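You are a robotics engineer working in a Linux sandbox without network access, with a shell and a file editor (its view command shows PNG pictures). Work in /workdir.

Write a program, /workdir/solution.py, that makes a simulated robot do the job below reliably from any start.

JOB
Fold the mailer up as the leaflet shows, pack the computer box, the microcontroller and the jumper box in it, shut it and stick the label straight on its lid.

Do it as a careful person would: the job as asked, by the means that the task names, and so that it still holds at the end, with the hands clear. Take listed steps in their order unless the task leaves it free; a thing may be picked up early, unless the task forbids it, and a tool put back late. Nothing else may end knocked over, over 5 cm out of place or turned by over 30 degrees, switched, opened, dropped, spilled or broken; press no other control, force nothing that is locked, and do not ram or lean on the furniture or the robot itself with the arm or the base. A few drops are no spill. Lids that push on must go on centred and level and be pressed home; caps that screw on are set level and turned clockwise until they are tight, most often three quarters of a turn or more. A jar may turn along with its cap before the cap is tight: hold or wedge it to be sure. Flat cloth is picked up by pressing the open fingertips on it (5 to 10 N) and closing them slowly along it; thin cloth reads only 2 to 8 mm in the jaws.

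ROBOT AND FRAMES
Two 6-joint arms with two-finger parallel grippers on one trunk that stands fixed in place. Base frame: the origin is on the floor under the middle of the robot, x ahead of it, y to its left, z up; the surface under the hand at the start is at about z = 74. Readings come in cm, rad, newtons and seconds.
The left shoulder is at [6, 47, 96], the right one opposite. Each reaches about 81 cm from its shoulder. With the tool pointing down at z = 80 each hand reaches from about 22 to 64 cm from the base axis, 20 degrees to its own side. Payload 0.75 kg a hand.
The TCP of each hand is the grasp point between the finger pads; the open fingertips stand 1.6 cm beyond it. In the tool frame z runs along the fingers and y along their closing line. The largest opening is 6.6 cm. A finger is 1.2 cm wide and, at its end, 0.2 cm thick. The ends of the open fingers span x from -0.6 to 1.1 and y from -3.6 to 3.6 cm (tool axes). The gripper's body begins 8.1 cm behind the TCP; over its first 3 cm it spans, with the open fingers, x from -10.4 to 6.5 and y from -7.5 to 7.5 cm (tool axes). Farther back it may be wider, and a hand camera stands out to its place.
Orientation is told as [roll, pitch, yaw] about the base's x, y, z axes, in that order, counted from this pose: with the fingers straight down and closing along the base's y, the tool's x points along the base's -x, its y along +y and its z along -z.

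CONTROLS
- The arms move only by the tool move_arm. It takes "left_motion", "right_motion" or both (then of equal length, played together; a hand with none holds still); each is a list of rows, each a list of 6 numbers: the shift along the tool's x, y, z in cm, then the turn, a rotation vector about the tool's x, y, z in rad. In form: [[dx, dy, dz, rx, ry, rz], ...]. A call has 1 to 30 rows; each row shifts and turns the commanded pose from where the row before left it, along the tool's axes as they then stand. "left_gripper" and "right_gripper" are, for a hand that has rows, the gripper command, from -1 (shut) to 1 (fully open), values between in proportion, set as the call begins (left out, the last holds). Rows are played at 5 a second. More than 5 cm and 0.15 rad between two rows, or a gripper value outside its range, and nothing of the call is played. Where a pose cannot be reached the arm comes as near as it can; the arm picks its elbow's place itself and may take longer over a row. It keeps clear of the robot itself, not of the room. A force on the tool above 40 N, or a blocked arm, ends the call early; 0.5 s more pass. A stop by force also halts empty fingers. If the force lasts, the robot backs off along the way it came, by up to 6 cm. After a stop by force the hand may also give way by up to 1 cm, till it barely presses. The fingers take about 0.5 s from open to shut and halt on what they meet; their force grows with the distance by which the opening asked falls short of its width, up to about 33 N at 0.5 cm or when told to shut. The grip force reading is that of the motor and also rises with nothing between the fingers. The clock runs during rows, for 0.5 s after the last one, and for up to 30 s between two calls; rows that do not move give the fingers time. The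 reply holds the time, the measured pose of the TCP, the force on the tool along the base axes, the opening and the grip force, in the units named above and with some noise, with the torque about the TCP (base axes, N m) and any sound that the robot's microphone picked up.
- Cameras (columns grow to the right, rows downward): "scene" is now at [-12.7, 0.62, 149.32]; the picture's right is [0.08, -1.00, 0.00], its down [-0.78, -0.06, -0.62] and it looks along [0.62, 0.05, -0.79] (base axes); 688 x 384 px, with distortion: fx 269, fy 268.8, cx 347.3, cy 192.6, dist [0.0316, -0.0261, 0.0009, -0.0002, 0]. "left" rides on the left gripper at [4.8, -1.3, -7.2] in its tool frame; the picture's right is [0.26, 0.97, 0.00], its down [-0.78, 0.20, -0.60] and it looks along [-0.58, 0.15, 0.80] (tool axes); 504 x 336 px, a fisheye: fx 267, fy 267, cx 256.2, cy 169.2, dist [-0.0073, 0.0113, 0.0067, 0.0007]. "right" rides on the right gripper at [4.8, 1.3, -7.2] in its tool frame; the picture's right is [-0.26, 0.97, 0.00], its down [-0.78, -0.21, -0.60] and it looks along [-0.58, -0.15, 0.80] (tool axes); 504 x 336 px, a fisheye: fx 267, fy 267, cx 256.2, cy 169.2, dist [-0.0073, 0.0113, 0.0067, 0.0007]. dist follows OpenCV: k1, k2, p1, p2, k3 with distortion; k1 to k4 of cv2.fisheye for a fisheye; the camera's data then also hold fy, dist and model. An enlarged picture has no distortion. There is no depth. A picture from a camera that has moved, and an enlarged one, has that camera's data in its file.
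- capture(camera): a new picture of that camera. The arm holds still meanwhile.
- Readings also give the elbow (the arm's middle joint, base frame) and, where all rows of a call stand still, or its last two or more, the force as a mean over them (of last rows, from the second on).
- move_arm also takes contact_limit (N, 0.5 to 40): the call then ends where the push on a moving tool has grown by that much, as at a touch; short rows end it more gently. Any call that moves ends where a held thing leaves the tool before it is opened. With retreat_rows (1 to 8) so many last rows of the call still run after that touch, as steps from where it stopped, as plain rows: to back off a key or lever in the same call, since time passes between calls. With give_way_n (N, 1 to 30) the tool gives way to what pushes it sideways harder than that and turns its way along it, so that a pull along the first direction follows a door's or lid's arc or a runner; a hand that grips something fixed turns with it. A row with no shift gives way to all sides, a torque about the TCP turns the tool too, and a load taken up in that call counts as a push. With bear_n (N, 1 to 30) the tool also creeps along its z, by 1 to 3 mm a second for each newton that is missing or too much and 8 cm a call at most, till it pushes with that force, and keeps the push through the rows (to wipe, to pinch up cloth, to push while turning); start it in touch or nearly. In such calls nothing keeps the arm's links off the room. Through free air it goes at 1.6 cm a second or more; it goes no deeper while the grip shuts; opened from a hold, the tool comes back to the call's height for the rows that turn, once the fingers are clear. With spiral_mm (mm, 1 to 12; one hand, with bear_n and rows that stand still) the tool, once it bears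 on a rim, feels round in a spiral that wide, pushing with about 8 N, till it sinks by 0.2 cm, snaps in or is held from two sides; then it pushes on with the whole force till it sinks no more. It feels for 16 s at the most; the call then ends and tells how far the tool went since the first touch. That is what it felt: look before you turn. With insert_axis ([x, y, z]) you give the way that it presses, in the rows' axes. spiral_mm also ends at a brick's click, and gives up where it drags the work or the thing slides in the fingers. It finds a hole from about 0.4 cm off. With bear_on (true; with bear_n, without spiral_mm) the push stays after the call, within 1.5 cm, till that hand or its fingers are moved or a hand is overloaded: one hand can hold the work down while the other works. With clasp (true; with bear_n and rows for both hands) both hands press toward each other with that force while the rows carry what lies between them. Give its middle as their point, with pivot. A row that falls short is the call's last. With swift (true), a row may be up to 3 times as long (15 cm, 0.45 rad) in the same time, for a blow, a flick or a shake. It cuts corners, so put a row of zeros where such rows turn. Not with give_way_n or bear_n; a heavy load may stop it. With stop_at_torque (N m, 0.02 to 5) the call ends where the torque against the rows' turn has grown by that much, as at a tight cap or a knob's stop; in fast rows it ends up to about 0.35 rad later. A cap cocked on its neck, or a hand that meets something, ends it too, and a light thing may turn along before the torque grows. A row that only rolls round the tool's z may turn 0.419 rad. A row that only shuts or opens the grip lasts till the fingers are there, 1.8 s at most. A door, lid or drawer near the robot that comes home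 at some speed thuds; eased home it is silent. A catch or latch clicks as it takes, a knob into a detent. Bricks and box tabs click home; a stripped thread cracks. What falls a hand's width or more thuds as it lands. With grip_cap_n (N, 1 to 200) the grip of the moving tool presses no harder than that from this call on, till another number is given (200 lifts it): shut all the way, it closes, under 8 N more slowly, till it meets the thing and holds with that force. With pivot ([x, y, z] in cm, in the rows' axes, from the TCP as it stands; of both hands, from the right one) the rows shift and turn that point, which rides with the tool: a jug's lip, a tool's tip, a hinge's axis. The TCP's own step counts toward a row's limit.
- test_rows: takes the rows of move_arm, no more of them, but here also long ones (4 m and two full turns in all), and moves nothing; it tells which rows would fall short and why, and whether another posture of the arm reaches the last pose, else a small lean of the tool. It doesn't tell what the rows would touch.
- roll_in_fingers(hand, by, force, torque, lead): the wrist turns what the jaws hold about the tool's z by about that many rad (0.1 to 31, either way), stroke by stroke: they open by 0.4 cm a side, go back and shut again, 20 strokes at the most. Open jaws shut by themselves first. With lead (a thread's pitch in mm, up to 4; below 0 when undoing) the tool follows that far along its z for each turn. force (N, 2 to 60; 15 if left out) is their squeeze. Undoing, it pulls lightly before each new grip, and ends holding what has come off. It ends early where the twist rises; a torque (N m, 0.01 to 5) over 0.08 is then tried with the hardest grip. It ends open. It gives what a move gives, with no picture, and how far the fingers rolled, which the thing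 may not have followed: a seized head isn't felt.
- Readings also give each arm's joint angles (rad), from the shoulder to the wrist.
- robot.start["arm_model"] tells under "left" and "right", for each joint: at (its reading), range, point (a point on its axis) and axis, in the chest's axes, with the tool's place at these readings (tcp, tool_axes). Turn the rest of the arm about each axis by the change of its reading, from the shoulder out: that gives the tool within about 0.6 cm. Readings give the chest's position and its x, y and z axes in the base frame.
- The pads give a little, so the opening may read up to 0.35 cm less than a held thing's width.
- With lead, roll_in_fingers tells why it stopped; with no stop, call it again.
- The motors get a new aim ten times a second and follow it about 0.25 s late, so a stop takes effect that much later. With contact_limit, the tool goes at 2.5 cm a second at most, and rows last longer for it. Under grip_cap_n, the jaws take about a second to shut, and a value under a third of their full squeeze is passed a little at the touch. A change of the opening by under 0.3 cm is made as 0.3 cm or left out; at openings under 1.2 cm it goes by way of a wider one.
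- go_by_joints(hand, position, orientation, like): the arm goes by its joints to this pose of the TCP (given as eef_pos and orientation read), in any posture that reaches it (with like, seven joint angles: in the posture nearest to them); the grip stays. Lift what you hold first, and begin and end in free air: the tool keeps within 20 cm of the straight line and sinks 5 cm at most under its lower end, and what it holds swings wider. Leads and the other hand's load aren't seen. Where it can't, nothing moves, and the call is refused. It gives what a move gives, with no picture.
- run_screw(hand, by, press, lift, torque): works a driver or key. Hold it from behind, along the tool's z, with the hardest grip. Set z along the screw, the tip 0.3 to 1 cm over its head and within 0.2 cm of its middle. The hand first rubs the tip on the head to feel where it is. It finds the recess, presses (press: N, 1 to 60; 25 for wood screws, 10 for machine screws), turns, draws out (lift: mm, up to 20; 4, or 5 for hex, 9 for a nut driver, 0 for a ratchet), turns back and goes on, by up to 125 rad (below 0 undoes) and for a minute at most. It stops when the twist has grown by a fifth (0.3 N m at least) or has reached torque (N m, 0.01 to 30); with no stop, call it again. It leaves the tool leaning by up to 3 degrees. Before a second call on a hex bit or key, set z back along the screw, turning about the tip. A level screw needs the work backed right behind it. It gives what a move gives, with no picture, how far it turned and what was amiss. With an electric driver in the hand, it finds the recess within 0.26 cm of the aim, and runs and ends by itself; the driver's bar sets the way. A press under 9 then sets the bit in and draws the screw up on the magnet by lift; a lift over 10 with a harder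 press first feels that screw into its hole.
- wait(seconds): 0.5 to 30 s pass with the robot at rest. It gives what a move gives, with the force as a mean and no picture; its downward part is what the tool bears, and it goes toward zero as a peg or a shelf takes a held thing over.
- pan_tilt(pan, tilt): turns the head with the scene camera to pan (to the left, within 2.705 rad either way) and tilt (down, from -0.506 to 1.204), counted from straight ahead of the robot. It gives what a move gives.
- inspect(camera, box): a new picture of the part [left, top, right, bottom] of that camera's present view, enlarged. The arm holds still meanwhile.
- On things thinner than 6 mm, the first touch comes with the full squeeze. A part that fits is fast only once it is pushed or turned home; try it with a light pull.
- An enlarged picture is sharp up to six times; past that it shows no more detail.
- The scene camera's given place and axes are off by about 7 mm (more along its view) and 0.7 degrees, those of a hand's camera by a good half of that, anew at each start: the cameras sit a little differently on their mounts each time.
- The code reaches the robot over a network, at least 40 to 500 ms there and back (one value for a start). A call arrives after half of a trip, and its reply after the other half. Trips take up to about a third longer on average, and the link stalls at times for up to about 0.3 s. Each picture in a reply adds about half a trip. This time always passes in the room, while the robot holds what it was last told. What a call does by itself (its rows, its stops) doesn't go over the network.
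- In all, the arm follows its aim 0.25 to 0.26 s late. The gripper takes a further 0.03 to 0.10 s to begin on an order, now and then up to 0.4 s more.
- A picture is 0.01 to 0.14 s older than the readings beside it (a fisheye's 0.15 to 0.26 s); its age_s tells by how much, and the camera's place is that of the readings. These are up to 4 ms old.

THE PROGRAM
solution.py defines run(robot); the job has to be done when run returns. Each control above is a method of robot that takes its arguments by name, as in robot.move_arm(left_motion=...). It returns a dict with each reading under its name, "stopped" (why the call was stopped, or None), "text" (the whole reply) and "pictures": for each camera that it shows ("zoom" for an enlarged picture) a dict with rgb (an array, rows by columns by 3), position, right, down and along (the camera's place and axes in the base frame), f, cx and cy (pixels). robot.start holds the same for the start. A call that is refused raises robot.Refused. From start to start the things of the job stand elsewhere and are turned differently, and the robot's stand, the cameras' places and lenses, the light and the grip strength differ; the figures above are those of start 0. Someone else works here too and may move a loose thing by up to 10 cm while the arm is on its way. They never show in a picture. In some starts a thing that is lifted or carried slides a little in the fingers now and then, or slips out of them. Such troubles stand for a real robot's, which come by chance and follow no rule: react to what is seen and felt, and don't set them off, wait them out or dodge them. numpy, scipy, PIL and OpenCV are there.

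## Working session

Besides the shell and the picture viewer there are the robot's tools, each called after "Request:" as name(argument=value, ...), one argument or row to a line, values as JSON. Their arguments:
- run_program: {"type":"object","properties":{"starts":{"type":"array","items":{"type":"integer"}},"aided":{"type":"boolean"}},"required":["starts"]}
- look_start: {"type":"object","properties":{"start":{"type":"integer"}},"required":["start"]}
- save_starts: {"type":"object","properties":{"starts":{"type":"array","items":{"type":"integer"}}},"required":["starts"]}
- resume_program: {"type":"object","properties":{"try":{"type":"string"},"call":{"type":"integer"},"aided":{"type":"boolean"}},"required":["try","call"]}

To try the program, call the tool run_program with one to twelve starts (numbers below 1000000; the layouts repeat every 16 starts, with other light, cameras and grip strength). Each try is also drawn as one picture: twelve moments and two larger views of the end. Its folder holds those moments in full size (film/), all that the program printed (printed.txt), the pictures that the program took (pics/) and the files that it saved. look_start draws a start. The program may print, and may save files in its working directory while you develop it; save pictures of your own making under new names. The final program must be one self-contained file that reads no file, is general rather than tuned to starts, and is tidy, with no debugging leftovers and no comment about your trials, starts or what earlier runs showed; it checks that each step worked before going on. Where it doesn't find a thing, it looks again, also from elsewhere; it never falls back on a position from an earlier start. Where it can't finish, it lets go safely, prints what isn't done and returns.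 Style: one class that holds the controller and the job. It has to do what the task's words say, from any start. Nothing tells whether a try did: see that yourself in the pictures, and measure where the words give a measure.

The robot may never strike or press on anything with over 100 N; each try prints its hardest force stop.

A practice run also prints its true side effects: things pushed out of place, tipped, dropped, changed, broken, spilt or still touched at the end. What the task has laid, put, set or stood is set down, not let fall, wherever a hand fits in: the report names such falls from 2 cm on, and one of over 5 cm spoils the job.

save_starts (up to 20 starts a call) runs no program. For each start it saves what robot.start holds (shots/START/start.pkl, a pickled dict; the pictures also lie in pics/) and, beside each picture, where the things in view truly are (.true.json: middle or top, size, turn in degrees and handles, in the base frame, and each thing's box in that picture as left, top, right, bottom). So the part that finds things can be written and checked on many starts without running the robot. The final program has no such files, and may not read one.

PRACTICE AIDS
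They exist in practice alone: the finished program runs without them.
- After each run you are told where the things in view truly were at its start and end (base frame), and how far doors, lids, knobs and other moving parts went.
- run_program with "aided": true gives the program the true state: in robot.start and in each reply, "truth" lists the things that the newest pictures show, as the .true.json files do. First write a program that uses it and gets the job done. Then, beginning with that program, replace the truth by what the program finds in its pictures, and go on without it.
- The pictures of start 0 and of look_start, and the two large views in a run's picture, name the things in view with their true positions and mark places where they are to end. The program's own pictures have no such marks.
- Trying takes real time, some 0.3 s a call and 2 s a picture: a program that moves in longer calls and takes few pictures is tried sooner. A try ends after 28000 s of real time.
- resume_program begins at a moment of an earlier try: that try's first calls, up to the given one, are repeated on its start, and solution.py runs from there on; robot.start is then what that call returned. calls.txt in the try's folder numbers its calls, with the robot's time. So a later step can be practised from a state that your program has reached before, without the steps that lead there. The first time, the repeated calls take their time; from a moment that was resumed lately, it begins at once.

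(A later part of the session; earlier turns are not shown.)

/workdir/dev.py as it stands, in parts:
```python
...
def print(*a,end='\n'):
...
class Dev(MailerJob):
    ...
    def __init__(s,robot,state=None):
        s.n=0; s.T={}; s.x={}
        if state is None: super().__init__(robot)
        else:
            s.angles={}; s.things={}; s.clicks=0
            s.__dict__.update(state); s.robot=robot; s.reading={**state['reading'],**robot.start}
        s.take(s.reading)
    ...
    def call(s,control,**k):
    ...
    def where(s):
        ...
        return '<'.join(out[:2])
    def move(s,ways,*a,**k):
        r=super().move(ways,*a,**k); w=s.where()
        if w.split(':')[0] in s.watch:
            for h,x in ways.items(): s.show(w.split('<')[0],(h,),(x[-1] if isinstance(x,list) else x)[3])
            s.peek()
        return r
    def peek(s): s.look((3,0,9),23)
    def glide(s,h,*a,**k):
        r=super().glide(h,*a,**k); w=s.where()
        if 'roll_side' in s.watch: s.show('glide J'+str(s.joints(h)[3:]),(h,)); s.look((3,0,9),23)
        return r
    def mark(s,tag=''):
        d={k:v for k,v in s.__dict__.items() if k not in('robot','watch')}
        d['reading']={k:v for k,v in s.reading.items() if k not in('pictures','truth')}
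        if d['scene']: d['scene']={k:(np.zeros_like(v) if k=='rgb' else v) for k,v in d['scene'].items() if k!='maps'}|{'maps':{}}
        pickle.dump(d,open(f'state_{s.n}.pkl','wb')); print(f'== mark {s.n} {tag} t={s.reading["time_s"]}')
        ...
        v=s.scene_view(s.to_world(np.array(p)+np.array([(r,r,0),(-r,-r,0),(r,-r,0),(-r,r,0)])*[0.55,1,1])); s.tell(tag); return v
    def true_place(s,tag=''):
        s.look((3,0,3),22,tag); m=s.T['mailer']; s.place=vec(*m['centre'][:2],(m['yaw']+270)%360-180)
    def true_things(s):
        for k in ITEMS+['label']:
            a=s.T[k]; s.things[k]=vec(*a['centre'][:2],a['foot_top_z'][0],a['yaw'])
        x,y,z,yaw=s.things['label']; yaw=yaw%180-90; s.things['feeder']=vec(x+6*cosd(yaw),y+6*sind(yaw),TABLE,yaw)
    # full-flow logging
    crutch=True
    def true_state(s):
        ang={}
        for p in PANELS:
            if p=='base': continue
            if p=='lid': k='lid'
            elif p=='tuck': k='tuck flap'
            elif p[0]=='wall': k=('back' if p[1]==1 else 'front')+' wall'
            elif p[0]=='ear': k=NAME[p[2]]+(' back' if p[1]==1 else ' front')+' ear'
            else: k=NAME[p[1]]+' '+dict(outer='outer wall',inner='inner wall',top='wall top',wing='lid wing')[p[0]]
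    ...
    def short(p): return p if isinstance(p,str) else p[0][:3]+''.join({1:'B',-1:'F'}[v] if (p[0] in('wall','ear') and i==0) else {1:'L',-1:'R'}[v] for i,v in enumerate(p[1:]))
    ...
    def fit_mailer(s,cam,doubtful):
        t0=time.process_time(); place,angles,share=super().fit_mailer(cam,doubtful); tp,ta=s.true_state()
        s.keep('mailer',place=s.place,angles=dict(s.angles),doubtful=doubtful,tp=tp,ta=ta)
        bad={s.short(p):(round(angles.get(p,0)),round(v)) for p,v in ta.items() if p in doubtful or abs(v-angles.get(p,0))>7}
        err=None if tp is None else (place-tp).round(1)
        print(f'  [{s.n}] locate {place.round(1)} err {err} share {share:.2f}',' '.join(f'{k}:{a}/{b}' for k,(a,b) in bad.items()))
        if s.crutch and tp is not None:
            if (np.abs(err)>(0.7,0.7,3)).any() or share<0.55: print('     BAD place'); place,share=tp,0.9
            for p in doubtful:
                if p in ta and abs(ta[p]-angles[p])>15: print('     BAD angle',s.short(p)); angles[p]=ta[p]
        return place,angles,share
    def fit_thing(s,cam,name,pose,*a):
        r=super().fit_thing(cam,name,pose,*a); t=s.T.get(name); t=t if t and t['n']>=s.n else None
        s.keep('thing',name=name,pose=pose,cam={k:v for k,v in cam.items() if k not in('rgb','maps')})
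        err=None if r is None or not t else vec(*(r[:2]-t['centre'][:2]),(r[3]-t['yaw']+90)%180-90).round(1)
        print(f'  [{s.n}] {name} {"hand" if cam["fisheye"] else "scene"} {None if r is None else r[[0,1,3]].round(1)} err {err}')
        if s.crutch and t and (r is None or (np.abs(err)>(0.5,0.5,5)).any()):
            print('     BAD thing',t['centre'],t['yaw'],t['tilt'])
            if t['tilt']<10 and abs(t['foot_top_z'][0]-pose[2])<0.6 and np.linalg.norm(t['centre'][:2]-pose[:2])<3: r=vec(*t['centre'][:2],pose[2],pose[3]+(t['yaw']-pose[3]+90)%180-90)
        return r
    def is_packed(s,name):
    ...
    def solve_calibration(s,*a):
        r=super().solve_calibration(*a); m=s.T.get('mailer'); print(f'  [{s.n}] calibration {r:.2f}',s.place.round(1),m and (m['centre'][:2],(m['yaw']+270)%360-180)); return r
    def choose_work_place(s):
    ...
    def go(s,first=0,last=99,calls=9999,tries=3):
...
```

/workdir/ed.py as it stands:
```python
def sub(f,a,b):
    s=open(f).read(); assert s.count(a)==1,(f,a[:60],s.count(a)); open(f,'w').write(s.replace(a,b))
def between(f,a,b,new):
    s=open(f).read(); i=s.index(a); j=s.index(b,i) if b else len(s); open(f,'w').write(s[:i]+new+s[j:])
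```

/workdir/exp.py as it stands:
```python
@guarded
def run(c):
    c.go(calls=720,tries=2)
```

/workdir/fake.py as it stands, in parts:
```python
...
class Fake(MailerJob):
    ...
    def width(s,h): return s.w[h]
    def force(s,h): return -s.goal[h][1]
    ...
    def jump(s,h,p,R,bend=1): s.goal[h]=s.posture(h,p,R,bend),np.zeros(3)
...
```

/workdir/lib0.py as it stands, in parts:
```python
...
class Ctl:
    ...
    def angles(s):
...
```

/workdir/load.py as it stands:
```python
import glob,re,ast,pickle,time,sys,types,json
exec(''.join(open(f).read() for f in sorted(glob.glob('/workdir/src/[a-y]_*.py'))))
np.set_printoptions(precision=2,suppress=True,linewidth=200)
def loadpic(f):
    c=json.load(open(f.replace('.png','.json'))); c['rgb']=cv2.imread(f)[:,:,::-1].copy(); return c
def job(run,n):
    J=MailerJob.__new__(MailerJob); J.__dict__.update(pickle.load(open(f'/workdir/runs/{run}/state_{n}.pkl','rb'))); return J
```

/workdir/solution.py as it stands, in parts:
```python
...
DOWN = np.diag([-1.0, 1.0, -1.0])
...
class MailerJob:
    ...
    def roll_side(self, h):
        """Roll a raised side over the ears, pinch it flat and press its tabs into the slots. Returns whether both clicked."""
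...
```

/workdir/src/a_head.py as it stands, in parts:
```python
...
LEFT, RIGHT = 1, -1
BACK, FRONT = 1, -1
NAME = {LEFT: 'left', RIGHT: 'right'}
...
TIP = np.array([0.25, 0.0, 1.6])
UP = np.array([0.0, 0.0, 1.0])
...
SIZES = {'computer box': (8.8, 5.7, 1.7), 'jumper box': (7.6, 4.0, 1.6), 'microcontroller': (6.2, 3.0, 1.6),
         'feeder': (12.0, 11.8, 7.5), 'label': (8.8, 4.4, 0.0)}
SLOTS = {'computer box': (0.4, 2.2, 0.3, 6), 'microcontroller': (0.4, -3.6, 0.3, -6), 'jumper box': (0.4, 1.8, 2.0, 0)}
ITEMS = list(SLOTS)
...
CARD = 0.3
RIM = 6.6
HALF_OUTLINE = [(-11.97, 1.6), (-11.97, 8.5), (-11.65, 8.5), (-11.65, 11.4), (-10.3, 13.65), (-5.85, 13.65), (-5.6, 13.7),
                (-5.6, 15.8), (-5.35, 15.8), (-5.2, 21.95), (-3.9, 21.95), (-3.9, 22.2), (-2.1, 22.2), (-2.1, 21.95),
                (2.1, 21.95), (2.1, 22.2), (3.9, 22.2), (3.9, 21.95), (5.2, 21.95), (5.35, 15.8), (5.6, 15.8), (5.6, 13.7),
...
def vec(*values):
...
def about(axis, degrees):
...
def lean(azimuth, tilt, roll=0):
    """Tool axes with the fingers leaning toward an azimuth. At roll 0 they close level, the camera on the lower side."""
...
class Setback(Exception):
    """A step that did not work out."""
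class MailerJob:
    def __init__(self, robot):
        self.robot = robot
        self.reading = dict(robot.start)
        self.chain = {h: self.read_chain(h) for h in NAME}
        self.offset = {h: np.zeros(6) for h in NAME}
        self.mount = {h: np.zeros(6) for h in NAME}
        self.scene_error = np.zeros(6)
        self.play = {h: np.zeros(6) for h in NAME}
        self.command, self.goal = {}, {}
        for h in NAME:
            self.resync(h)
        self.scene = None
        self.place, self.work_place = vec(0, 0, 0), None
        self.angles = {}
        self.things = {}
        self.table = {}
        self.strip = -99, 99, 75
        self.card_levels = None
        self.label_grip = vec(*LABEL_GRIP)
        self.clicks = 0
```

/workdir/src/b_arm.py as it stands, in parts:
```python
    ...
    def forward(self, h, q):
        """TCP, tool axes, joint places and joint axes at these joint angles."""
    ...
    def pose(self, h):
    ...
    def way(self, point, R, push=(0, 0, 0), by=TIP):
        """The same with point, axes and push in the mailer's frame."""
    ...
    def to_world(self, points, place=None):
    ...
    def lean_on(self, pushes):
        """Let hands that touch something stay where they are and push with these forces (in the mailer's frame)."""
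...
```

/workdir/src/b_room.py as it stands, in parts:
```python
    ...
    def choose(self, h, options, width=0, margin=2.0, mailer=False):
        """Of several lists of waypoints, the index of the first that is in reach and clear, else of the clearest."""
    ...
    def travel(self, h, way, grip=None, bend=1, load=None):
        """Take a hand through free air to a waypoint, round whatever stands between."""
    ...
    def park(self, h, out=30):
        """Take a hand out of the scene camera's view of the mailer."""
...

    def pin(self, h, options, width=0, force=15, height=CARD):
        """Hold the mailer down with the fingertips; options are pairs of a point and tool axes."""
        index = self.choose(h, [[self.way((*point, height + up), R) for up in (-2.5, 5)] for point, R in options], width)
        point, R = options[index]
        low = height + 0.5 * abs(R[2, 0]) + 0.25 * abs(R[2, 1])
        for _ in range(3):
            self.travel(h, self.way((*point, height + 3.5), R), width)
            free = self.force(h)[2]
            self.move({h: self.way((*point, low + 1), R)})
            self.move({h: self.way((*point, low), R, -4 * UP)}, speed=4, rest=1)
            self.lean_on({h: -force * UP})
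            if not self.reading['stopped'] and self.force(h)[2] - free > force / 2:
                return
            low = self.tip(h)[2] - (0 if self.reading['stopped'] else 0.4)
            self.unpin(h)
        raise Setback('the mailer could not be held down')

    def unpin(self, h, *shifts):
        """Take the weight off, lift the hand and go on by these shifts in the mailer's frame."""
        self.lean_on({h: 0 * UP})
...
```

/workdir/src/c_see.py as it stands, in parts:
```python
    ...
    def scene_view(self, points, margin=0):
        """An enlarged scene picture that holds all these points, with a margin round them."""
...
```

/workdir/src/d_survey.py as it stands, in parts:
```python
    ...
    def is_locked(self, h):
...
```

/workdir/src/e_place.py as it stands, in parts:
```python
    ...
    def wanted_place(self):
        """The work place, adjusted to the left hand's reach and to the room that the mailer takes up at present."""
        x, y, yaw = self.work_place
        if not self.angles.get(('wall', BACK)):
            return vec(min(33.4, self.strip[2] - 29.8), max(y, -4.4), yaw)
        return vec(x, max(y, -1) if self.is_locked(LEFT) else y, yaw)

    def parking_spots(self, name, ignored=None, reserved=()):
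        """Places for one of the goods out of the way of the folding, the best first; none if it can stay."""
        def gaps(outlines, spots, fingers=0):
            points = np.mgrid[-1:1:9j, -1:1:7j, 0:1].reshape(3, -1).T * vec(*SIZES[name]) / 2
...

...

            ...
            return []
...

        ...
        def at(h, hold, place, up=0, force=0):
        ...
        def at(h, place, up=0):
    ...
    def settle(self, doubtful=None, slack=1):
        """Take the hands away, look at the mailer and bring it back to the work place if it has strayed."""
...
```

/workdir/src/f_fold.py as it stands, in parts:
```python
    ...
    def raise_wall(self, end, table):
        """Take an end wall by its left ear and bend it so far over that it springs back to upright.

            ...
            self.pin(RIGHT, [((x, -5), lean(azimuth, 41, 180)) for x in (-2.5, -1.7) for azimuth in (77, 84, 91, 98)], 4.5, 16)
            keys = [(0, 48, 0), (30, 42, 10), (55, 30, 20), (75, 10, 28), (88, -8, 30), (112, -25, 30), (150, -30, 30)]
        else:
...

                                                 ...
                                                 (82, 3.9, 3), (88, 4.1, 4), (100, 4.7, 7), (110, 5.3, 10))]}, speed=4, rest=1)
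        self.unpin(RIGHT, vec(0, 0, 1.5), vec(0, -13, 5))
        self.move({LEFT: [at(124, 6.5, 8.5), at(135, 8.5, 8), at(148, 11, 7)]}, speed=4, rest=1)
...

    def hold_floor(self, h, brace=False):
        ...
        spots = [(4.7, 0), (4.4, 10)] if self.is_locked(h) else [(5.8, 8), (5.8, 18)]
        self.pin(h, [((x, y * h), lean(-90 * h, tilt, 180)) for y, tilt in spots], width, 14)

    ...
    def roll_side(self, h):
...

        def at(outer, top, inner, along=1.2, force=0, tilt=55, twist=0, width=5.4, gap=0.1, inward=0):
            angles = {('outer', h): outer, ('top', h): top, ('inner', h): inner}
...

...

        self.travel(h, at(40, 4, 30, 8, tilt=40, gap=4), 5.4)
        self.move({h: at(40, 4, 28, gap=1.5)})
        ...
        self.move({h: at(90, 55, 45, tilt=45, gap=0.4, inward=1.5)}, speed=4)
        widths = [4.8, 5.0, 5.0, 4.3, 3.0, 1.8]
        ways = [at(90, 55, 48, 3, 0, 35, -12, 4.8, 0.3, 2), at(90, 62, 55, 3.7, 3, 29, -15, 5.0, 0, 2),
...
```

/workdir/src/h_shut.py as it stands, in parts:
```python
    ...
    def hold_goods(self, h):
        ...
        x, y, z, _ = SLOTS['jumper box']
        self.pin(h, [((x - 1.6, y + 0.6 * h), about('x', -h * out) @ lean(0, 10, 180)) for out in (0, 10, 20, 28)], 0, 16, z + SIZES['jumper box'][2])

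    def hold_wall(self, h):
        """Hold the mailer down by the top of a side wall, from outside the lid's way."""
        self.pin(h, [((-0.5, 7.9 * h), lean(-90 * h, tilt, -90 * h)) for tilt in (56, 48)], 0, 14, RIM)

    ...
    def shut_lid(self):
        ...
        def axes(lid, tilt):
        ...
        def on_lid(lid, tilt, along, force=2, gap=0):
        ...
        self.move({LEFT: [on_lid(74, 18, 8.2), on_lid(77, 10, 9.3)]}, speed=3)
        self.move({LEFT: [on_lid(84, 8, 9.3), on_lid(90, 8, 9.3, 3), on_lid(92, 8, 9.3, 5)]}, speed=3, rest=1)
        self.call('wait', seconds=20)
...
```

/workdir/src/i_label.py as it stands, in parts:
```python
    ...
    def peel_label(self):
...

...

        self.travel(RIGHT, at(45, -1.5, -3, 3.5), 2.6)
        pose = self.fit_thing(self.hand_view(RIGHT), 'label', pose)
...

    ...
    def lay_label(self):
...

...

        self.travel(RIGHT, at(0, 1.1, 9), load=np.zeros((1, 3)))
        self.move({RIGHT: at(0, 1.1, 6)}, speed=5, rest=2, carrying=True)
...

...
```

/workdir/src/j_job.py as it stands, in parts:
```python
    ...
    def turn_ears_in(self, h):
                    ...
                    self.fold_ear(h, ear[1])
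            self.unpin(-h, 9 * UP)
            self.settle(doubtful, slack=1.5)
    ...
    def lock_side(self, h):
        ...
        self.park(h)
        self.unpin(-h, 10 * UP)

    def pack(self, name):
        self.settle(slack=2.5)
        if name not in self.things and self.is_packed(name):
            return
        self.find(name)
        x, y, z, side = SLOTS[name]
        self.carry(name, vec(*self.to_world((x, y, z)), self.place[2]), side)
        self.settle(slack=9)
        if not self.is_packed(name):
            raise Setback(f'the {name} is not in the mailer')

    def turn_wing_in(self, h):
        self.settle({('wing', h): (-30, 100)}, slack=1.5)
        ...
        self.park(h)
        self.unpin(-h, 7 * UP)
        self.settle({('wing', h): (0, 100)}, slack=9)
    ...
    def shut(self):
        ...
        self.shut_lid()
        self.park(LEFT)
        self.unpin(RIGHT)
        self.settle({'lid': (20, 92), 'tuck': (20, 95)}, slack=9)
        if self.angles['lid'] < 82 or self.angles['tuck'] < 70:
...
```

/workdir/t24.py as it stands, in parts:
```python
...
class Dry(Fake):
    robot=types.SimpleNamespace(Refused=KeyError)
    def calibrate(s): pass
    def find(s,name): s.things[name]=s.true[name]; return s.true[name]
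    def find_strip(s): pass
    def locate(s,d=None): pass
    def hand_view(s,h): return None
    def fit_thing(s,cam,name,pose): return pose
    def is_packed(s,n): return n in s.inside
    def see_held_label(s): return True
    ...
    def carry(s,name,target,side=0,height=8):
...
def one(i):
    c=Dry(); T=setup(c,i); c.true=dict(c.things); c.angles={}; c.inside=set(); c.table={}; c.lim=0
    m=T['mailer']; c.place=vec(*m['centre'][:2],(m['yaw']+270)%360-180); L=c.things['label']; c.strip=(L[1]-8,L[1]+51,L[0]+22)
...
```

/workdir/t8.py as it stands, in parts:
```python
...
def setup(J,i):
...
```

```bash
cd /workdir; export OMP_NUM_THREADS=1; cp -r src src_077; cat > tmp/e1.py <<'E'
from ed import *
between('src/b_room.py','    def pin(self','    def unpin','''    def pin(self, h, options, width=0, force=15, height=CARD, entry=(0, 0, 3.5)):
        """Hold the mailer down with the fingertips; options are pairs of a point and tool axes."""
        index = self.choose(h, [[self.way((*point, height + up), R) for up in (-2.5, 5)] for point, R in options], width)
        point, R = options[index]
        spot = vec(*point, height + 0.5 * abs(R[2, 0]) + 0.25 * abs(R[2, 1]))
        for _ in range(3):
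            self.travel(h, self.way(spot + entry, R), width)
            self.move({h: [self.way(spot + up * UP, R) for up in (entry[2] / 2, 1)]}, speed=9)
            self.move({h: self.way(spot, R, -4 * UP)}, speed=4, rest=1)
            touch = self.tip(h)[2]
            self.lean_on({h: -force * UP})
            if touch - self.tip(h)[2] > 0.3:
                self.lean_on({h: -force * UP})
            if not self.reading['stopped'] and abs(self.tip(h)[2] - spot[2]) < 1:
                return
            force *= 0.85
            self.unpin(h, entry)
        raise Setback('the mailer could not be held down')

''')
between('src/b_room.py','    def unpin',None,'''    def unpin(self, h, away=(0, 0, 3.5)):
        """Take the weight off, lift the hand and go on till it has made this shift in the mailer's frame."""
        self.lean_on({h: 0 * UP})
        tip, R = self.tip(h), about('z', -self.place[2]) @ self.pose(h)[1]
        self.move({h: [self.way(tip + shift, R) for shift in (away[2] / 2 * UP, away)]}, speed=15)
''')
sub('src/f_fold.py','self.unpin(RIGHT, vec(0, 0, 1.5), vec(0, -13, 5))','self.unpin(RIGHT, (0, -13, 4))')
sub('src/f_fold.py','for y, tilt in spots], width, 14)','for y, tilt in spots], width, 14, entry=OVER_RIM)')
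sub('src/h_shut.py',"self.pin(h, [((x - 1.6, y + 0.6 * h), about('x', -h * out) @ lean(0, 10, 180)) for out in (0, 10, 20, 28)], 0, 16, z + SIZES['jumper box'][2])",
"options = [((x - 1.6, y + 0.6 * h), about('x', -h * out) @ lean(0, 10, 180)) for out in (0, 10, 20, 28)]\n        self.pin(h, options, 0, 16, z + SIZES['jumper box'][2], (-1, 0, 6.5))")
sub('src/h_shut.py','(-0.5, 7.9 * h)','(-1.5, 8.3 * h)')
sub('src/a_head.py','RIM = 6.6\n','RIM = 6.6\nOVER_RIM = (-2.5, 0, 9.5)\n')
s=open('src/j_job.py').read()
s=s.replace('self.unpin(-h, 9 * UP)','self.unpin(-h, OVER_RIM)').replace('self.unpin(-h, 10 * UP)','self.unpin(-h, OVER_RIM)').replace('self.unpin(-h, 7 * UP)','self.unpin(-h, (-1, 0, 7))')
open('src/j_job.py','w').write(s)
# roll
sub('src/f_fold.py','force=0, tilt=55, twist=0, width=5.4, gap=0.1','force=0, tilt=60, twist=0, width=3.2, gap=0.1')
between('src/f_fold.py','        self.travel(h, at(40, 4, 30, 8','        widths = [4.8','''        def crest(z, force):
            return self.way((x, 7.4 * h, z), lean(-90 * h, 60, -90 * h), (0, -2.5 * h, -force), vec(0.35, -1.6 * h, 1.5))

        self.travel(h, at(40, 4, 30, 8, tilt=40, gap=4), 3.2)
        self.move({h: at(40, 4, 28, gap=1.5)})
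        self.move({h: [at(48, 4, 30, force=1), at(62, 5, 32, force=1.5), at(76, 6, 33, force=2), at(90, 8, 35, force=3)]}, speed=5, rest=1)
        self.move({h: [at(90, 15, 42, force=7), at(90, 28, 48, force=11)]}, speed=1.5, rest=1)
        self.move({h: at(90, 45, 52, 1, force=13, inward=1)}, speed=1.5, rest=1)
        self.move({h: crest(6.3, 19)}, speed=1.5, rest=3)
        self.call('wait', seconds=5)
        self.move({h: crest(7.3, 0)}, speed=4)
''')
# shut
between('src/h_shut.py','        self.move({LEFT: [on_lid(84, 8',None,'''        self.unpin(RIGHT, (0, -5, 3))
        self.move({LEFT: [on_lid(84, 8, 9.3), on_lid(90, 8, 9.3, 4), on_lid(92, 8, 9.3, 7)]}, speed=3, rest=1)
        self.call('wait', seconds=20)
        self.move({LEFT: [on_lid(90, 8, 9.3, 0), on_lid(90, 8, 9.3, 0, 5)]}, speed=6)
        self.angles.update({'lid': 90, 'tuck': 90})
''')
sub('src/j_job.py','''        self.park(LEFT)
        self.unpin(RIGHT)
''','')
# label
sub('src/i_label.py','at(45, -1.5, -3, 3.5), 2.6)','at(45, -1.5, -3, 3.5), 2.6, bend=-1)')
sub('src/i_label.py','at(0, 1.1, 9), load=','at(0, 1.1, 9), bend=-1, load=')
# places
between('src/e_place.py','        x, y, yaw = self.work_place\n','    def parking_spots','''        x, y, yaw = self.work_place
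        if not self.angles.get(('wall', BACK)):
            return vec(min(33.1, self.strip[2] - 29.8), max(y, -3.5), yaw)
        if self.is_locked(RIGHT) and len(self.packed) < len(ITEMS):
            return vec(x, np.clip(y, -1, 6.5), yaw)
        return vec(x, max(y, -1) if self.is_locked(LEFT) else y, yaw)

''')
sub('src/a_head.py','        self.things = {}\n','        self.things = {}\n        self.packed = set()\n')
between('src/j_job.py','    def pack(self','    def turn_wing_in','''    def pack(self, name):
        self.settle(slack=1.5)
        if name in self.things or not self.is_packed(name):
            self.find(name)
            x, y, z, side = SLOTS[name]
            self.carry(name, vec(*self.to_world((x, y, z)), self.place[2]), side)
            self.settle(slack=9)
            if not self.is_packed(name):
                raise Setback(f'the {name} is not in the mailer')
        self.packed.add(name)

''')
E
python3 tmp/e1.py 2>&1 || PYTHONPATH=. python3 tmp/e1.py; cat t8.py | head -30
```

```text
from load import *
import pickle
def truth(i):
    t=json.load(open(f'shots/{i}/pics/000_scene.true.json')); t=t['things'] if isinstance(t,dict) else t
    return {a['name']:a for a in t}
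def setup(J,i):
    T=truth(i); J.things={}
    for k in ITEMS+['label']:
        if k in T: a=T[k]; J.things[k]=vec(*a['centre'][:2],a['foot_top_z'][0],a['yaw'])
    x,y,z,yaw=J.things['label']; yaw=yaw%180-90; J.things['feeder']=vec(x+6*cosd(yaw),y+6*sind(yaw),TABLE,yaw)
    return T
if __name__=='__main__':
  J=job('062_start3',294); print(J.angles,J.things)
  for i in range(16):
    T=setup(J,i); f=J.things['feeder']; J.place=vec(33.3,np.clip(f[1]+6+19,-4,6),-5); out=[]
    for k in ITEMS:
        if k not in J.things: out.append(k+' unseen'); continue
        t=time.time(); tg=vec(*J.to_world(SLOTS[k]),J.place[2])
        try:
            h,flip,R=J.plan_carry(k,tg); src=J.things.pop(k)
            cl=J.clearance(h,[J.spot(vec(*tg[:2],tg[2]+up),about('z',tg[3])@R) for up in (.6,8)],SIZES[k][1]+.8,True)
            out.append(f'{k[:4]} {src[[0,1,3]].round(0)} h{h} f{flip} z{R[:,2].round(2)} c{cl:.1f} {time.time()-t:.1f}s')
        except Setback as e: out.append(f'{e} {J.things[k]}')
        J.things[k]=tg
    print(i,*out,sep=' | ')
```

```bash
cd /workdir; export OMP_NUM_THREADS=1 PYTHONPATH=.; cat > tmp/e2.py <<'E'
from ed import *
sub('t24.py','    def locate(s,d=None): pass','''    def locate(s,d=None): pass
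    def settle(s,d=None,slack=1):
        s.place=s.place+s.rng.uniform(-1,1,3)*vec(.6,.6,2)*(s.n>0)
        super().settle(d,slack)''')
sub('t24.py',"c=Dry(); T=setup(c,i);","c=Dry(); c.rng=np.random.default_rng(i); c.packed=set(); c.offset={h:c.rng.normal(0,1,6)*[.01,.01,.01,.04,.03,.05] for h in NAME}; T=setup(c,i%16);")
sub('dev.py','    crutch=True\n','    gauge=np.zeros(3)\n')
between('dev.py','        if s.crutch and tp is not None:','        return place,angles,share','''        if tp is not None:
            if (np.abs(err-s.gauge)>(0.6,0.6,2.5)).any() or share<0.55: print('     BAD place')
            for p in doubtful:
                if p in ta and abs(ta[p]-angles[p])>15: print('     BAD angle',s.short(p))
''')
between('dev.py','        if s.crutch and t and','        return r\n    def is_packed','''        if t and (r is None or (np.abs(err-s.gauge)>(0.7,0.7,5)).any()): print('     BAD thing',t['centre'],t['yaw'],t['tilt'])
''')
sub('dev.py',"m=s.T.get('mailer'); print(f'  [{s.n}] calibration","m=s.T.get('mailer'); s.gauge=s.place-vec(*m['centre'][:2],(m['yaw']+270)%360-180) if m else np.zeros(3); print(f'  [{s.n}] calibration")
between('dev.py','    def move(s,ways','    def mark(','''    def move(s,ways,*a,**k):
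        r=super().move(ways,*a,**k); w=s.where()
        if w.split(':')[0] in s.watch:
            for h,x in ways.items(): s.peek(w.split('<')[0],h,(x[-1] if isinstance(x,list) else x)[3])
        return r
    def glide(s,h,*a,**k):
        r=super().glide(h,*a,**k)
        if 'roll_side' in s.watch: s.peek('roll_glide',h,TIP)
        return r
    def peek(s,w,h,by):
        s.scene_view(s.to_world(np.array((3,0,9))+np.array([(23,23,0),(-23,-23,0),(23,-23,0),(-23,23,0)])*[0.55,1,1])); tp,ta=s.true_state()
        keys=[('outer',h),('top',h),('inner',h)] if w.startswith('roll') else ['lid','tuck',('wing',1),('wing',-1)] if w[:4] in('shut','crea','pres') else []
        p,R=s.pose(h); f=lambda v:' '.join(f'{x:.1f}' for x in v)
        print(f'   w[{s.n}] {w} {NAME[h][0]} tip {f(s.tip(h,by))} d {f(p-s.forward(h,s.goal[h][0])[0])} F {" ".join(f"{x:.0f}" for x in s.force(h))} w{s.width(h)} |',*[round(ta[k]) if k in ta else '?' for k in keys],'| M',tp is not None and f(tp+s.gauge-s.place))
''')
sub('dev.py',"s.angles={}; s.things={}; s.clicks=0","s.angles={}; s.things={}; s.clicks=0; s.packed=set()")
E
python3 tmp/e2.py; time python3 t24.py 0 1 2 3 4 5 6 7 8 9 10 11 12 13 14 15 2>&1 | cut -c1-150
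```

```text
Traceback (most recent call last):
  File "/workdir/t24.py", line 2, in <module>
    from fake import *
  File "/workdir/fake.py", line 2, in <module>
    from load import *
  File "/workdir/load.py", line 2, in <module>
    exec(''.join(open(f).read() for f in sorted(glob.glob('/workdir/src/[a-y]_*.py'))))
    ~~~~^^^^^^^^^^^^^^^^^^^^^^^^^^^^^^^^^^^^^^^^^^^^^^^^^^^^^^^^^^^^^^^^^^^^^^^^^^^^^^^
  File "<string>", line 9, in <module>
ModuleNotFoundError: No module named 'cv2'
real	0m0.070s
user	0m0.070s
sys	0m0.000s
```

```bash
cd /workdir; export OMP_NUM_THREADS=1; time python3 t24.py 0 1 2 3 4 5 6 7 8 9 10 11 12 13 14 15 2>&1 | cut -c1-150
```

```text
Not done: raising the side on the left; locking the side on the left; folding the ears in on the right; raising the side on the right; locking the sid
Not done: raising the side on the left; locking the side on the left; folding the ears in on the right; raising the side on the right; locking the sid
Not done: raising the side on the left; locking the side on the left; folding the ears in on the right; raising the side on the right; locking the sid
Not done: raising the side on the left; locking the side on the left; folding the ears in on the right; raising the side on the right; locking the sid
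Not done: raising the side on the left; locking the side on the left; folding the ears in on the right; raising the side on the right; locking the sid
Not done: raising the side on the left; locking the side on the left; folding the ears in on the right; raising the side on the right; locking the sid
Not done: raising the side on the left; locking the side on the left; folding the ears in on the right; raising the side on the right; locking the sid
Not done: raising the side on the left; locking the side on the left; folding the ears in on the right; raising the side on the right; locking the sid
Not done: raising the side on the left; locking the side on the left; folding the ears in on the right; raising the side on the right; locking the sid
Not done: raising the side on the left; locking the side on the left; folding the ears in on the right; raising the side on the right; locking the sid
Not done: raising the side on the left; locking the side on the left; folding the ears in on the right; raising the side on the right; locking the sid
Not done: raising the side on the left; locking the side on the left; folding the ears in on the right; raising the side on the right; locking the sid
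Not done: raising the side on the left; locking the side on the left; folding the ears in on the right; raising the side on the right; locking the sid
Not done: raising the side on the left; locking the side on the left; folding the ears in on the right; raising the side on the right; locking the sid
Not done: raising the side on the left; locking the side on the left; folding the ears in on the right; raising the side on the right; locking the sid
Not done: raising the side on the left; locking the side on the left; folding the ears in on the right; raising the side on the right; locking the sid
0: calls 131 rows 895 9s
   
1: calls 130 rows 923 20s
   
2: calls 119 rows 861 10s
   
3: calls 117 rows 831 8s
   
4: calls 129 rows 909 11s
   
5: calls 137 rows 1024 13s
   
6: calls 140 rows 969 11s
   
7: calls 129 rows 902 10s
   
8: calls 130 rows 916 9s
   prise:1080<lift_ear:1089 h1 [('deck', -1.0)]
   prise:1081<lift_ear:1089 h1 [('deck', -0.8)]
9: calls 118 rows 870 10s
   
10: calls 117 rows 874 11s
   
11: calls 129 rows 917 10s
   
12: calls 122 rows 929 16s
   raise_wall:1118<stand_wall:1550 h1 command out of reach
13: calls 122 rows 918 11s
   
14: calls 136 rows 956 11s
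   
15: calls 131 rows 936 11s
   
real	1m33.578s
user	3m1.095s
sys	0m0.371s
```

```bash
cd /workdir; export OMP_NUM_THREADS=1; python3 - <<'E'
from ed import *
sub('t24.py','    def locate(s,d=None): pass','''    def locate(s,d=None):
        for p in d or {}: s.angles.setdefault(p,0)''')
sub('t24.py','Refused=KeyError','Refused=ZeroDivisionError')
E
time python3 t24.py 0 1 2 3 4 5 6 7 8 9 10 11 12 13 14 15 2>&1 | cut -c1-130 | grep -v "job is done" | grep -v "^ *$"
```

```text
0: calls 369 rows 2812 51s
   roll_side:1241<lock_side:1596 h-1 [] jump 0.43
1: calls 359 rows 2789 55s
   roll_side:1241<lock_side:1596 h1 [('frames', -0.1)] jump 0.36
2: calls 350 rows 2705 47s
   roll_side:1241<lock_side:1596 h-1 [] jump 0.44
3: calls 340 rows 2644 45s
   roll_side:1241<lock_side:1596 h-1 [] jump 0.42
4: calls 367 rows 2807 48s
   roll_side:1241<lock_side:1596 h-1 [] jump 0.46
5: calls 360 rows 2800 46s
   fold_ear:1177<turn_ears_in:1568 h-1 [] jump 0.35
   roll_side:1241<lock_side:1596 h-1 [] jump 0.46
6: calls 378 rows 2878 49s
   roll_side:1241<lock_side:1596 h-1 [] jump 0.40
7: calls 346 rows 2658 48s
   roll_side:1241<lock_side:1596 h-1 [('feeder', -0.1)] jump 0.45
8: calls 354 rows 2746 51s
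   prise:1080<lift_ear:1089 h1 [('deck', -1.0)]
   prise:1081<lift_ear:1089 h1 [('deck', -0.8)]
   fold_ear:1177<turn_ears_in:1568 h-1 [] jump 0.36
   roll_side:1241<lock_side:1596 h-1 [] jump 0.43
   carry:1331<pack:1607 h1 [('deck', -1.0)]
   carry:1332<pack:1607 h1 [('deck', -1.0)]
   carry:1333<pack:1607 h1 [('deck', -1.0)]
9: calls 333 rows 2618 45s
   fold_ear:1177<turn_ears_in:1568 h-1 [] jump 0.37
   roll_side:1241<lock_side:1596 h-1 [] jump 0.49
   travel:513<carry:1319 h1 command out of reach
10: calls 355 rows 2789 55s
   fold_ear:1177<turn_ears_in:1568 h-1 [] jump 0.38
   roll_side:1241<lock_side:1596 h-1 [] jump 0.48
11: calls 366 rows 2817 51s
   roll_side:1241<lock_side:1596 h-1 [] jump 0.53
12: calls 351 rows 2775 50s
   raise_wall:1118<stand_wall:1550 h1 command out of reach
13: calls 360 rows 2839 53s
   roll_side:1241<lock_side:1596 h-1 [] jump 0.50
14: calls 376 rows 2871 51s
   roll_side:1241<lock_side:1596 h-1 [] jump 0.49
15: calls 346 rows 2673 45s
   fold_ear:1177<turn_ears_in:1568 h-1 [] jump 0.40
   roll_side:1241<lock_side:1596 h-1 [] jump 0.44
real	6m42.517s
user	13m2.384s
sys	0m0.457s
```

```bash
cd /workdir; export OMP_NUM_THREADS=1; python3 build.py; sed -n 1240,1242p solution.py | cut -c1-140; cat > t35.py <<'E'
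from fake import *
c=Fake('077_start7',340); c.offset={1:np.zeros(6),-1:np.zeros(6)}; c.packed=set()
old=Fake.run_paths
def rp(s,paths,*a,**k):
    for h,p in paths.items():
        if 'roll' in s.where() and not s.where().startswith('travel'): s.tr.append(f'{p[-1][0][3]:.1f}/{p[-1][0][4]:.2f}')
    return old(s,paths,*a,**k)
Fake.run_paths=rp
for h in (-1,1):
  for place in [(33.5,-1,-6),(33.5,4,-6),(33.5,8.7,-6),(34.4,8.7,-2),(33.4,12.5,-6),(33.4,12.5,-10)]+[(34,-6,-6)]*(h==1):
    c.place=vec(*place); c.tr=[]; c.things={}; c.angles={('wall',1):88,('wall',-1):88}; c.jump(-h,vec(30,-30*h,100),DOWN); c.jump(h,vec(30,30*h,100),DOWN); c.notes=[]
    try: c.roll_side(h)
    except Setback as e: print(e)
    print(h,place,*c.tr[:13],[n[-10:] for n in c.notes])
E
python3 t35.py
```

```text
        self.travel(h, at(40, 4, 30, 8, tilt=40, gap=4), 3.2)
        self.move({h: at(40, 4, 28, gap=1.5)})
        self.move({h: [at(48, 4, 30, force=1), at(62, 5, 32, force=1.5), at(76, 6, 33, force=2), at(90, 8, 35, force=3)]}, speed=5, rest=1)
-1 (33.5, -1, -6) 2.0/0.97 2.1/0.82 2.1/0.82 2.2/0.82 2.2/0.84 2.1/0.82 2.2/0.12 2.3/-0.04 2.3/-0.27 2.4/-0.50 2.4/-0.64 2.5/-0.73 2.5/-0.72 [' jump 0.38']
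-1 (33.5, 4, -6) 2.2/0.91 2.2/0.74 2.2/0.73 2.2/0.74 2.2/0.75 2.2/0.74 2.3/0.04 2.4/-0.12 2.4/-0.36 2.5/-0.60 2.5/-0.75 2.6/-0.84 2.6/-0.83 [' jump 0.42']
-1 (33.5, 8.7, -6) 2.2/0.84 2.2/0.65 2.2/0.65 2.2/0.65 2.3/0.67 2.2/0.65 2.3/-0.04 2.4/-0.21 2.5/-0.45 2.5/-0.71 2.6/-0.87 2.6/-0.96 2.6/-0.95 [' jump 0.46']
-1 (34.4, 8.7, -2) 2.0/0.84 2.0/0.69 2.0/0.68 2.0/0.69 2.1/0.69 2.0/0.68 2.1/0.04 2.3/-0.13 2.4/-0.39 2.5/-0.65 2.6/-0.82 2.6/-0.91 2.6/-0.91 [' jump 0.38']
-1 (33.4, 12.5, -6) 2.3/0.77 2.2/0.58 2.2/0.58 2.2/0.58 2.2/0.59 2.2/0.58 2.4/-0.11 2.5/-0.29 2.5/-0.54 2.6/-0.81 2.6/-0.99 2.7/-1.08 2.7/-1.07 [' jump 0.51']
-1 (33.4, 12.5, -10) 2.5/0.77 2.4/0.55 2.4/0.54 2.4/0.55 2.4/0.56 2.4/0.55 2.5/-0.18 2.6/-0.36 2.6/-0.60 2.6/-0.87 2.6/-1.04 2.7/-1.14 2.7/-1.13 [' jump 0.62']
1 (33.5, -1, -6) 1.6/0.98 1.7/0.88 1.7/0.87 1.8/0.87 1.8/0.88 1.8/0.87 1.8/0.26 1.9/0.10 2.2/-0.13 2.3/-0.38 2.4/-0.54 2.5/-0.64 2.5/-0.63 []
1 (33.5, 4, -6) 1.5/1.03 1.7/0.94 1.7/0.93 1.7/0.93 1.7/0.94 1.7/0.93 1.7/0.32 1.9/0.17 2.0/-0.06 2.2/-0.29 2.3/-0.44 2.4/-0.53 2.4/-0.53 []
1 (33.5, 8.7, -6) 1.4/1.08 1.6/1.00 1.6/0.99 1.6/0.99 1.6/0.99 1.6/0.99 1.7/0.38 1.8/0.23 1.9/0.01 2.0/-0.22 2.2/-0.36 2.3/-0.44 2.3/-0.44 []
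1 (34.4, 8.7, -2) 1.5/1.05 1.7/0.97 1.7/0.96 1.7/0.96 1.7/0.97 1.7/0.96 1.8/0.34 1.9/0.19 2.0/-0.04 2.1/-0.27 2.2/-0.40 2.3/-0.48 2.3/-0.48 []
1 (33.4, 12.5, -6) 1.3/1.11 1.5/1.04 1.5/1.03 1.5/1.03 1.5/1.03 1.5/1.03 1.6/0.43 1.7/0.28 1.8/0.06 1.9/-0.17 2.0/-0.30 2.1/-0.38 2.1/-0.38 []
1 (33.4, 12.5, -10) 1.2/1.15 1.4/1.08 1.4/1.06 1.4/1.06 1.4/1.06 1.4/1.06 1.5/0.48 1.6/0.33 1.8/0.10 1.9/-0.13 2.0/-0.26 2.1/-0.34 2.1/-0.33 []
1 (34, -6, -6) 1.7/0.93 1.7/0.81 1.8/0.81 1.8/0.81 1.8/0.81 1.8/0.81 1.8/0.21 2.0/0.04 2.3/-0.22 2.4/-0.48 2.5/-0.66 2.6/-0.75 2.6/-0.75 []
```

```bash
cd /workdir; export OMP_NUM_THREADS=1; python3 - <<'E'
from ed import *
sub('src/f_fold.py','self.travel(h, at(40, 4, 30, 8, tilt=40, gap=4), 3.2)\n        self.move({h: at(40, 4, 28, gap=1.5)})','self.travel(h, at(40, 4, 30, 6, gap=4), 3.2)\n        self.move({h: at(40, 4, 28, gap=1.5)})')
sub('src/f_fold.py','force=0, tilt=60, twist=0, width=3.2, gap=0.1, inward=0):\n','force=0, tilt=None, twist=0, width=3.2, gap=0.1, inward=0):\n            tilt = tilt or 42 + outer / 5\n')
E
cat > t36.py <<'E'
from fake import *
c=Fake('077_start12',67); c.packed=set(); print(c.offset)
old=Fake.run_paths
def rp(s,paths,*a,**k):
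    for h,p in paths.items():
        if h==1: s.tr+= [q for q,_ in p]
    return old(s,paths,*a,**k)
Fake.run_paths=rp
for place in [(33.1,-3.5,-6),(34,-3.5,-6),(33.1,-4.8,-6),(33.1,-3.5,-3),(33.1,-3.5,-9),(34,-4.8,-3),(34,-4.8,-9),(33.4,12.5,-6)]:
    c.place=vec(*place); c.tr=[]; c.things={}; c.angles={}; c.jump(-1,vec(30,-30,100),DOWN); c.jump(1,vec(30,30,100),DOWN); c.notes=[]
    try: c.raise_wall(1,0)
    except Setback as e: print(e)
    Q=np.array(c.tr)-c.offset[1]; print(place,Q.min(0).round(2),Q.max(0).round(2))
E
python3 t36.py
```

```text
{1: array([ 0.  ,  0.01,  0.01, -0.02, -0.03, -0.08]), -1: array([-0.03,  0.  , -0.  ,  0.08,  0.  , -0.05])}
(33.1, -3.5, -6) [ 0.4  -0.15  1.42 -2.11 -1.05 -0.56] [ 0.73  0.85  2.01 -0.08  1.29  3.  ]
the left hand cannot reach [45.1  5.3 74.8]
(34, -3.5, -6) [ 0.52 -0.15  1.52 -2.13 -0.78  0.79] [ 0.61  0.74  1.96 -0.08  1.28  2.94]
the left hand cannot reach [44.3  4.7 74.8]
(33.1, -4.8, -6) [ 0.55 -0.15  1.53 -2.12 -0.76  0.79] [ 0.61  0.73  1.96 -0.08  1.29  2.96]
(33.1, -3.5, -3) [ 0.41 -0.15  1.49 -2.06 -1.01 -0.64] [ 0.76  0.82  2.05 -0.08  1.28  2.98]
(33.1, -3.5, -9) [ 0.4  -0.15  1.34 -2.16 -1.1  -0.49] [ 0.71  0.89  1.97 -0.08  1.28  3.01]
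the left hand cannot reach [44.6  5.3 74.8]
(34, -4.8, -3) [ 0.55 -0.15  1.57 -2.09 -0.72  0.79] [ 0.61  0.71  1.96 -0.08  1.29  2.96]
the left hand cannot reach [45.9  5.5 74.8]
(34, -4.8, -9) [ 0.54 -0.15  1.4  -2.18 -0.84  0.79] [ 0.61  0.8   1.95 -0.08  1.29  3.  ]
(33.4, 12.5, -6) [ 0.03 -0.16  1.78 -2.14 -1.25 -0.77] [ 0.59  0.7   2.32 -0.08  1.28  2.61]
```

```bash
cd /workdir; export OMP_NUM_THREADS=1; for k in "(0, 48, 10), (30, 42, 14)" "(0, 48, -10), (30, 42, 5)" "(0, 48, 18), (30, 42, 20)"; do cp src/f_fold.py tmp/f.bak; python3 - "$k" <<'E'
import sys
from ed import *
sub('src/f_fold.py','(0, 48, 0), (30, 42, 10)',sys.argv[1])
E
echo $k; python3 t36.py | tail -n +2 | cut -c1-110; cp tmp/f.bak src/f_fold.py; done
```

```text
(0, 48, 10), (30, 42, 14)
the left hand cannot reach [45.3  9.8 80. ]
(0, 48, -10), (30, 42, 5)
(33.1, -3.5, -6) [ 0.4  -0.15  1.59 -1.89 -1.05 -0.56] [ 0.73  0.8   2.01 -0.08  1.28  2.8 ]
(34, -3.5, -6) [ 0.4  -0.15  1.55 -1.93 -1.06 -0.53] [ 0.71  0.82  1.98 -0.08  1.29  2.84]
(33.1, -4.8, -6) [ 0.43 -0.15  1.54 -1.91 -1.04 -0.53] [ 0.76  0.82  1.97 -0.08  1.28  2.86]
(33.1, -3.5, -3) [ 0.41 -0.15  1.65 -1.81 -1.01 -0.64] [ 0.76  0.77  2.05 -0.08  1.28  2.76]
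(33.1, -3.5, -9) [ 0.4  -0.15  1.53 -1.96 -1.1  -0.49] [ 0.71  0.84  1.97 -0.08  1.28  2.84]
(34, -4.8, -3) [ 0.43 -0.15  1.57 -1.88 -1.   -0.58] [ 0.76  0.8   1.99 -0.08  1.28  2.86]
(34, -4.8, -9) [ 0.42 -0.15  1.44 -2.01 -1.1  -0.43] [ 0.72  0.87  1.96 -0.08  1.28  2.92]
(33.4, 12.5, -6) [ 0.03 -0.16  1.87 -2.02 -1.25 -0.77] [ 0.59  0.7   2.32 -0.08  1.28  2.39]
(0, 48, 18), (30, 42, 20)
the left hand cannot reach [45.4  9.7 80. ]Traceback (most recent call last):
  File "/workdir/t36.py", line 13, in <module>
    Q=np.array(c.tr)-c.offset[1]; print(place,Q.min(0).round(2),Q.max(0).round(2))
      ~~~~~~~~~~~~~~^~~~~~~~~~~~
ValueError: operands could not be broadcast together with shapes (0,) (6,) 
Traceback (most recent call last):
  File "/workdir/t36.py", line 13, in <module>
    Q=np.array(c.tr)-c.offset[1]; print(place,Q.min(0).round(2),Q.max(0).round(2))
      ~~~~~~~~~~~~~~^~~~~~~~~~~~
ValueError: operands could not be broadcast together with shapes (0,) (6,) 
```

```bash
cd /workdir; python3 - <<'E'
from ed import *
sub('src/f_fold.py','(0, 48, 0), (30, 42, 10)','(0, 48, -9), (30, 42, 6)')
E
cat > exp.py <<'E'
@guarded
def run(c):
    c.watch=('roll_side','shut_lid')
    c.go(calls=700,tries=2)
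E
python3 build.py
```

```text
(no output)
```

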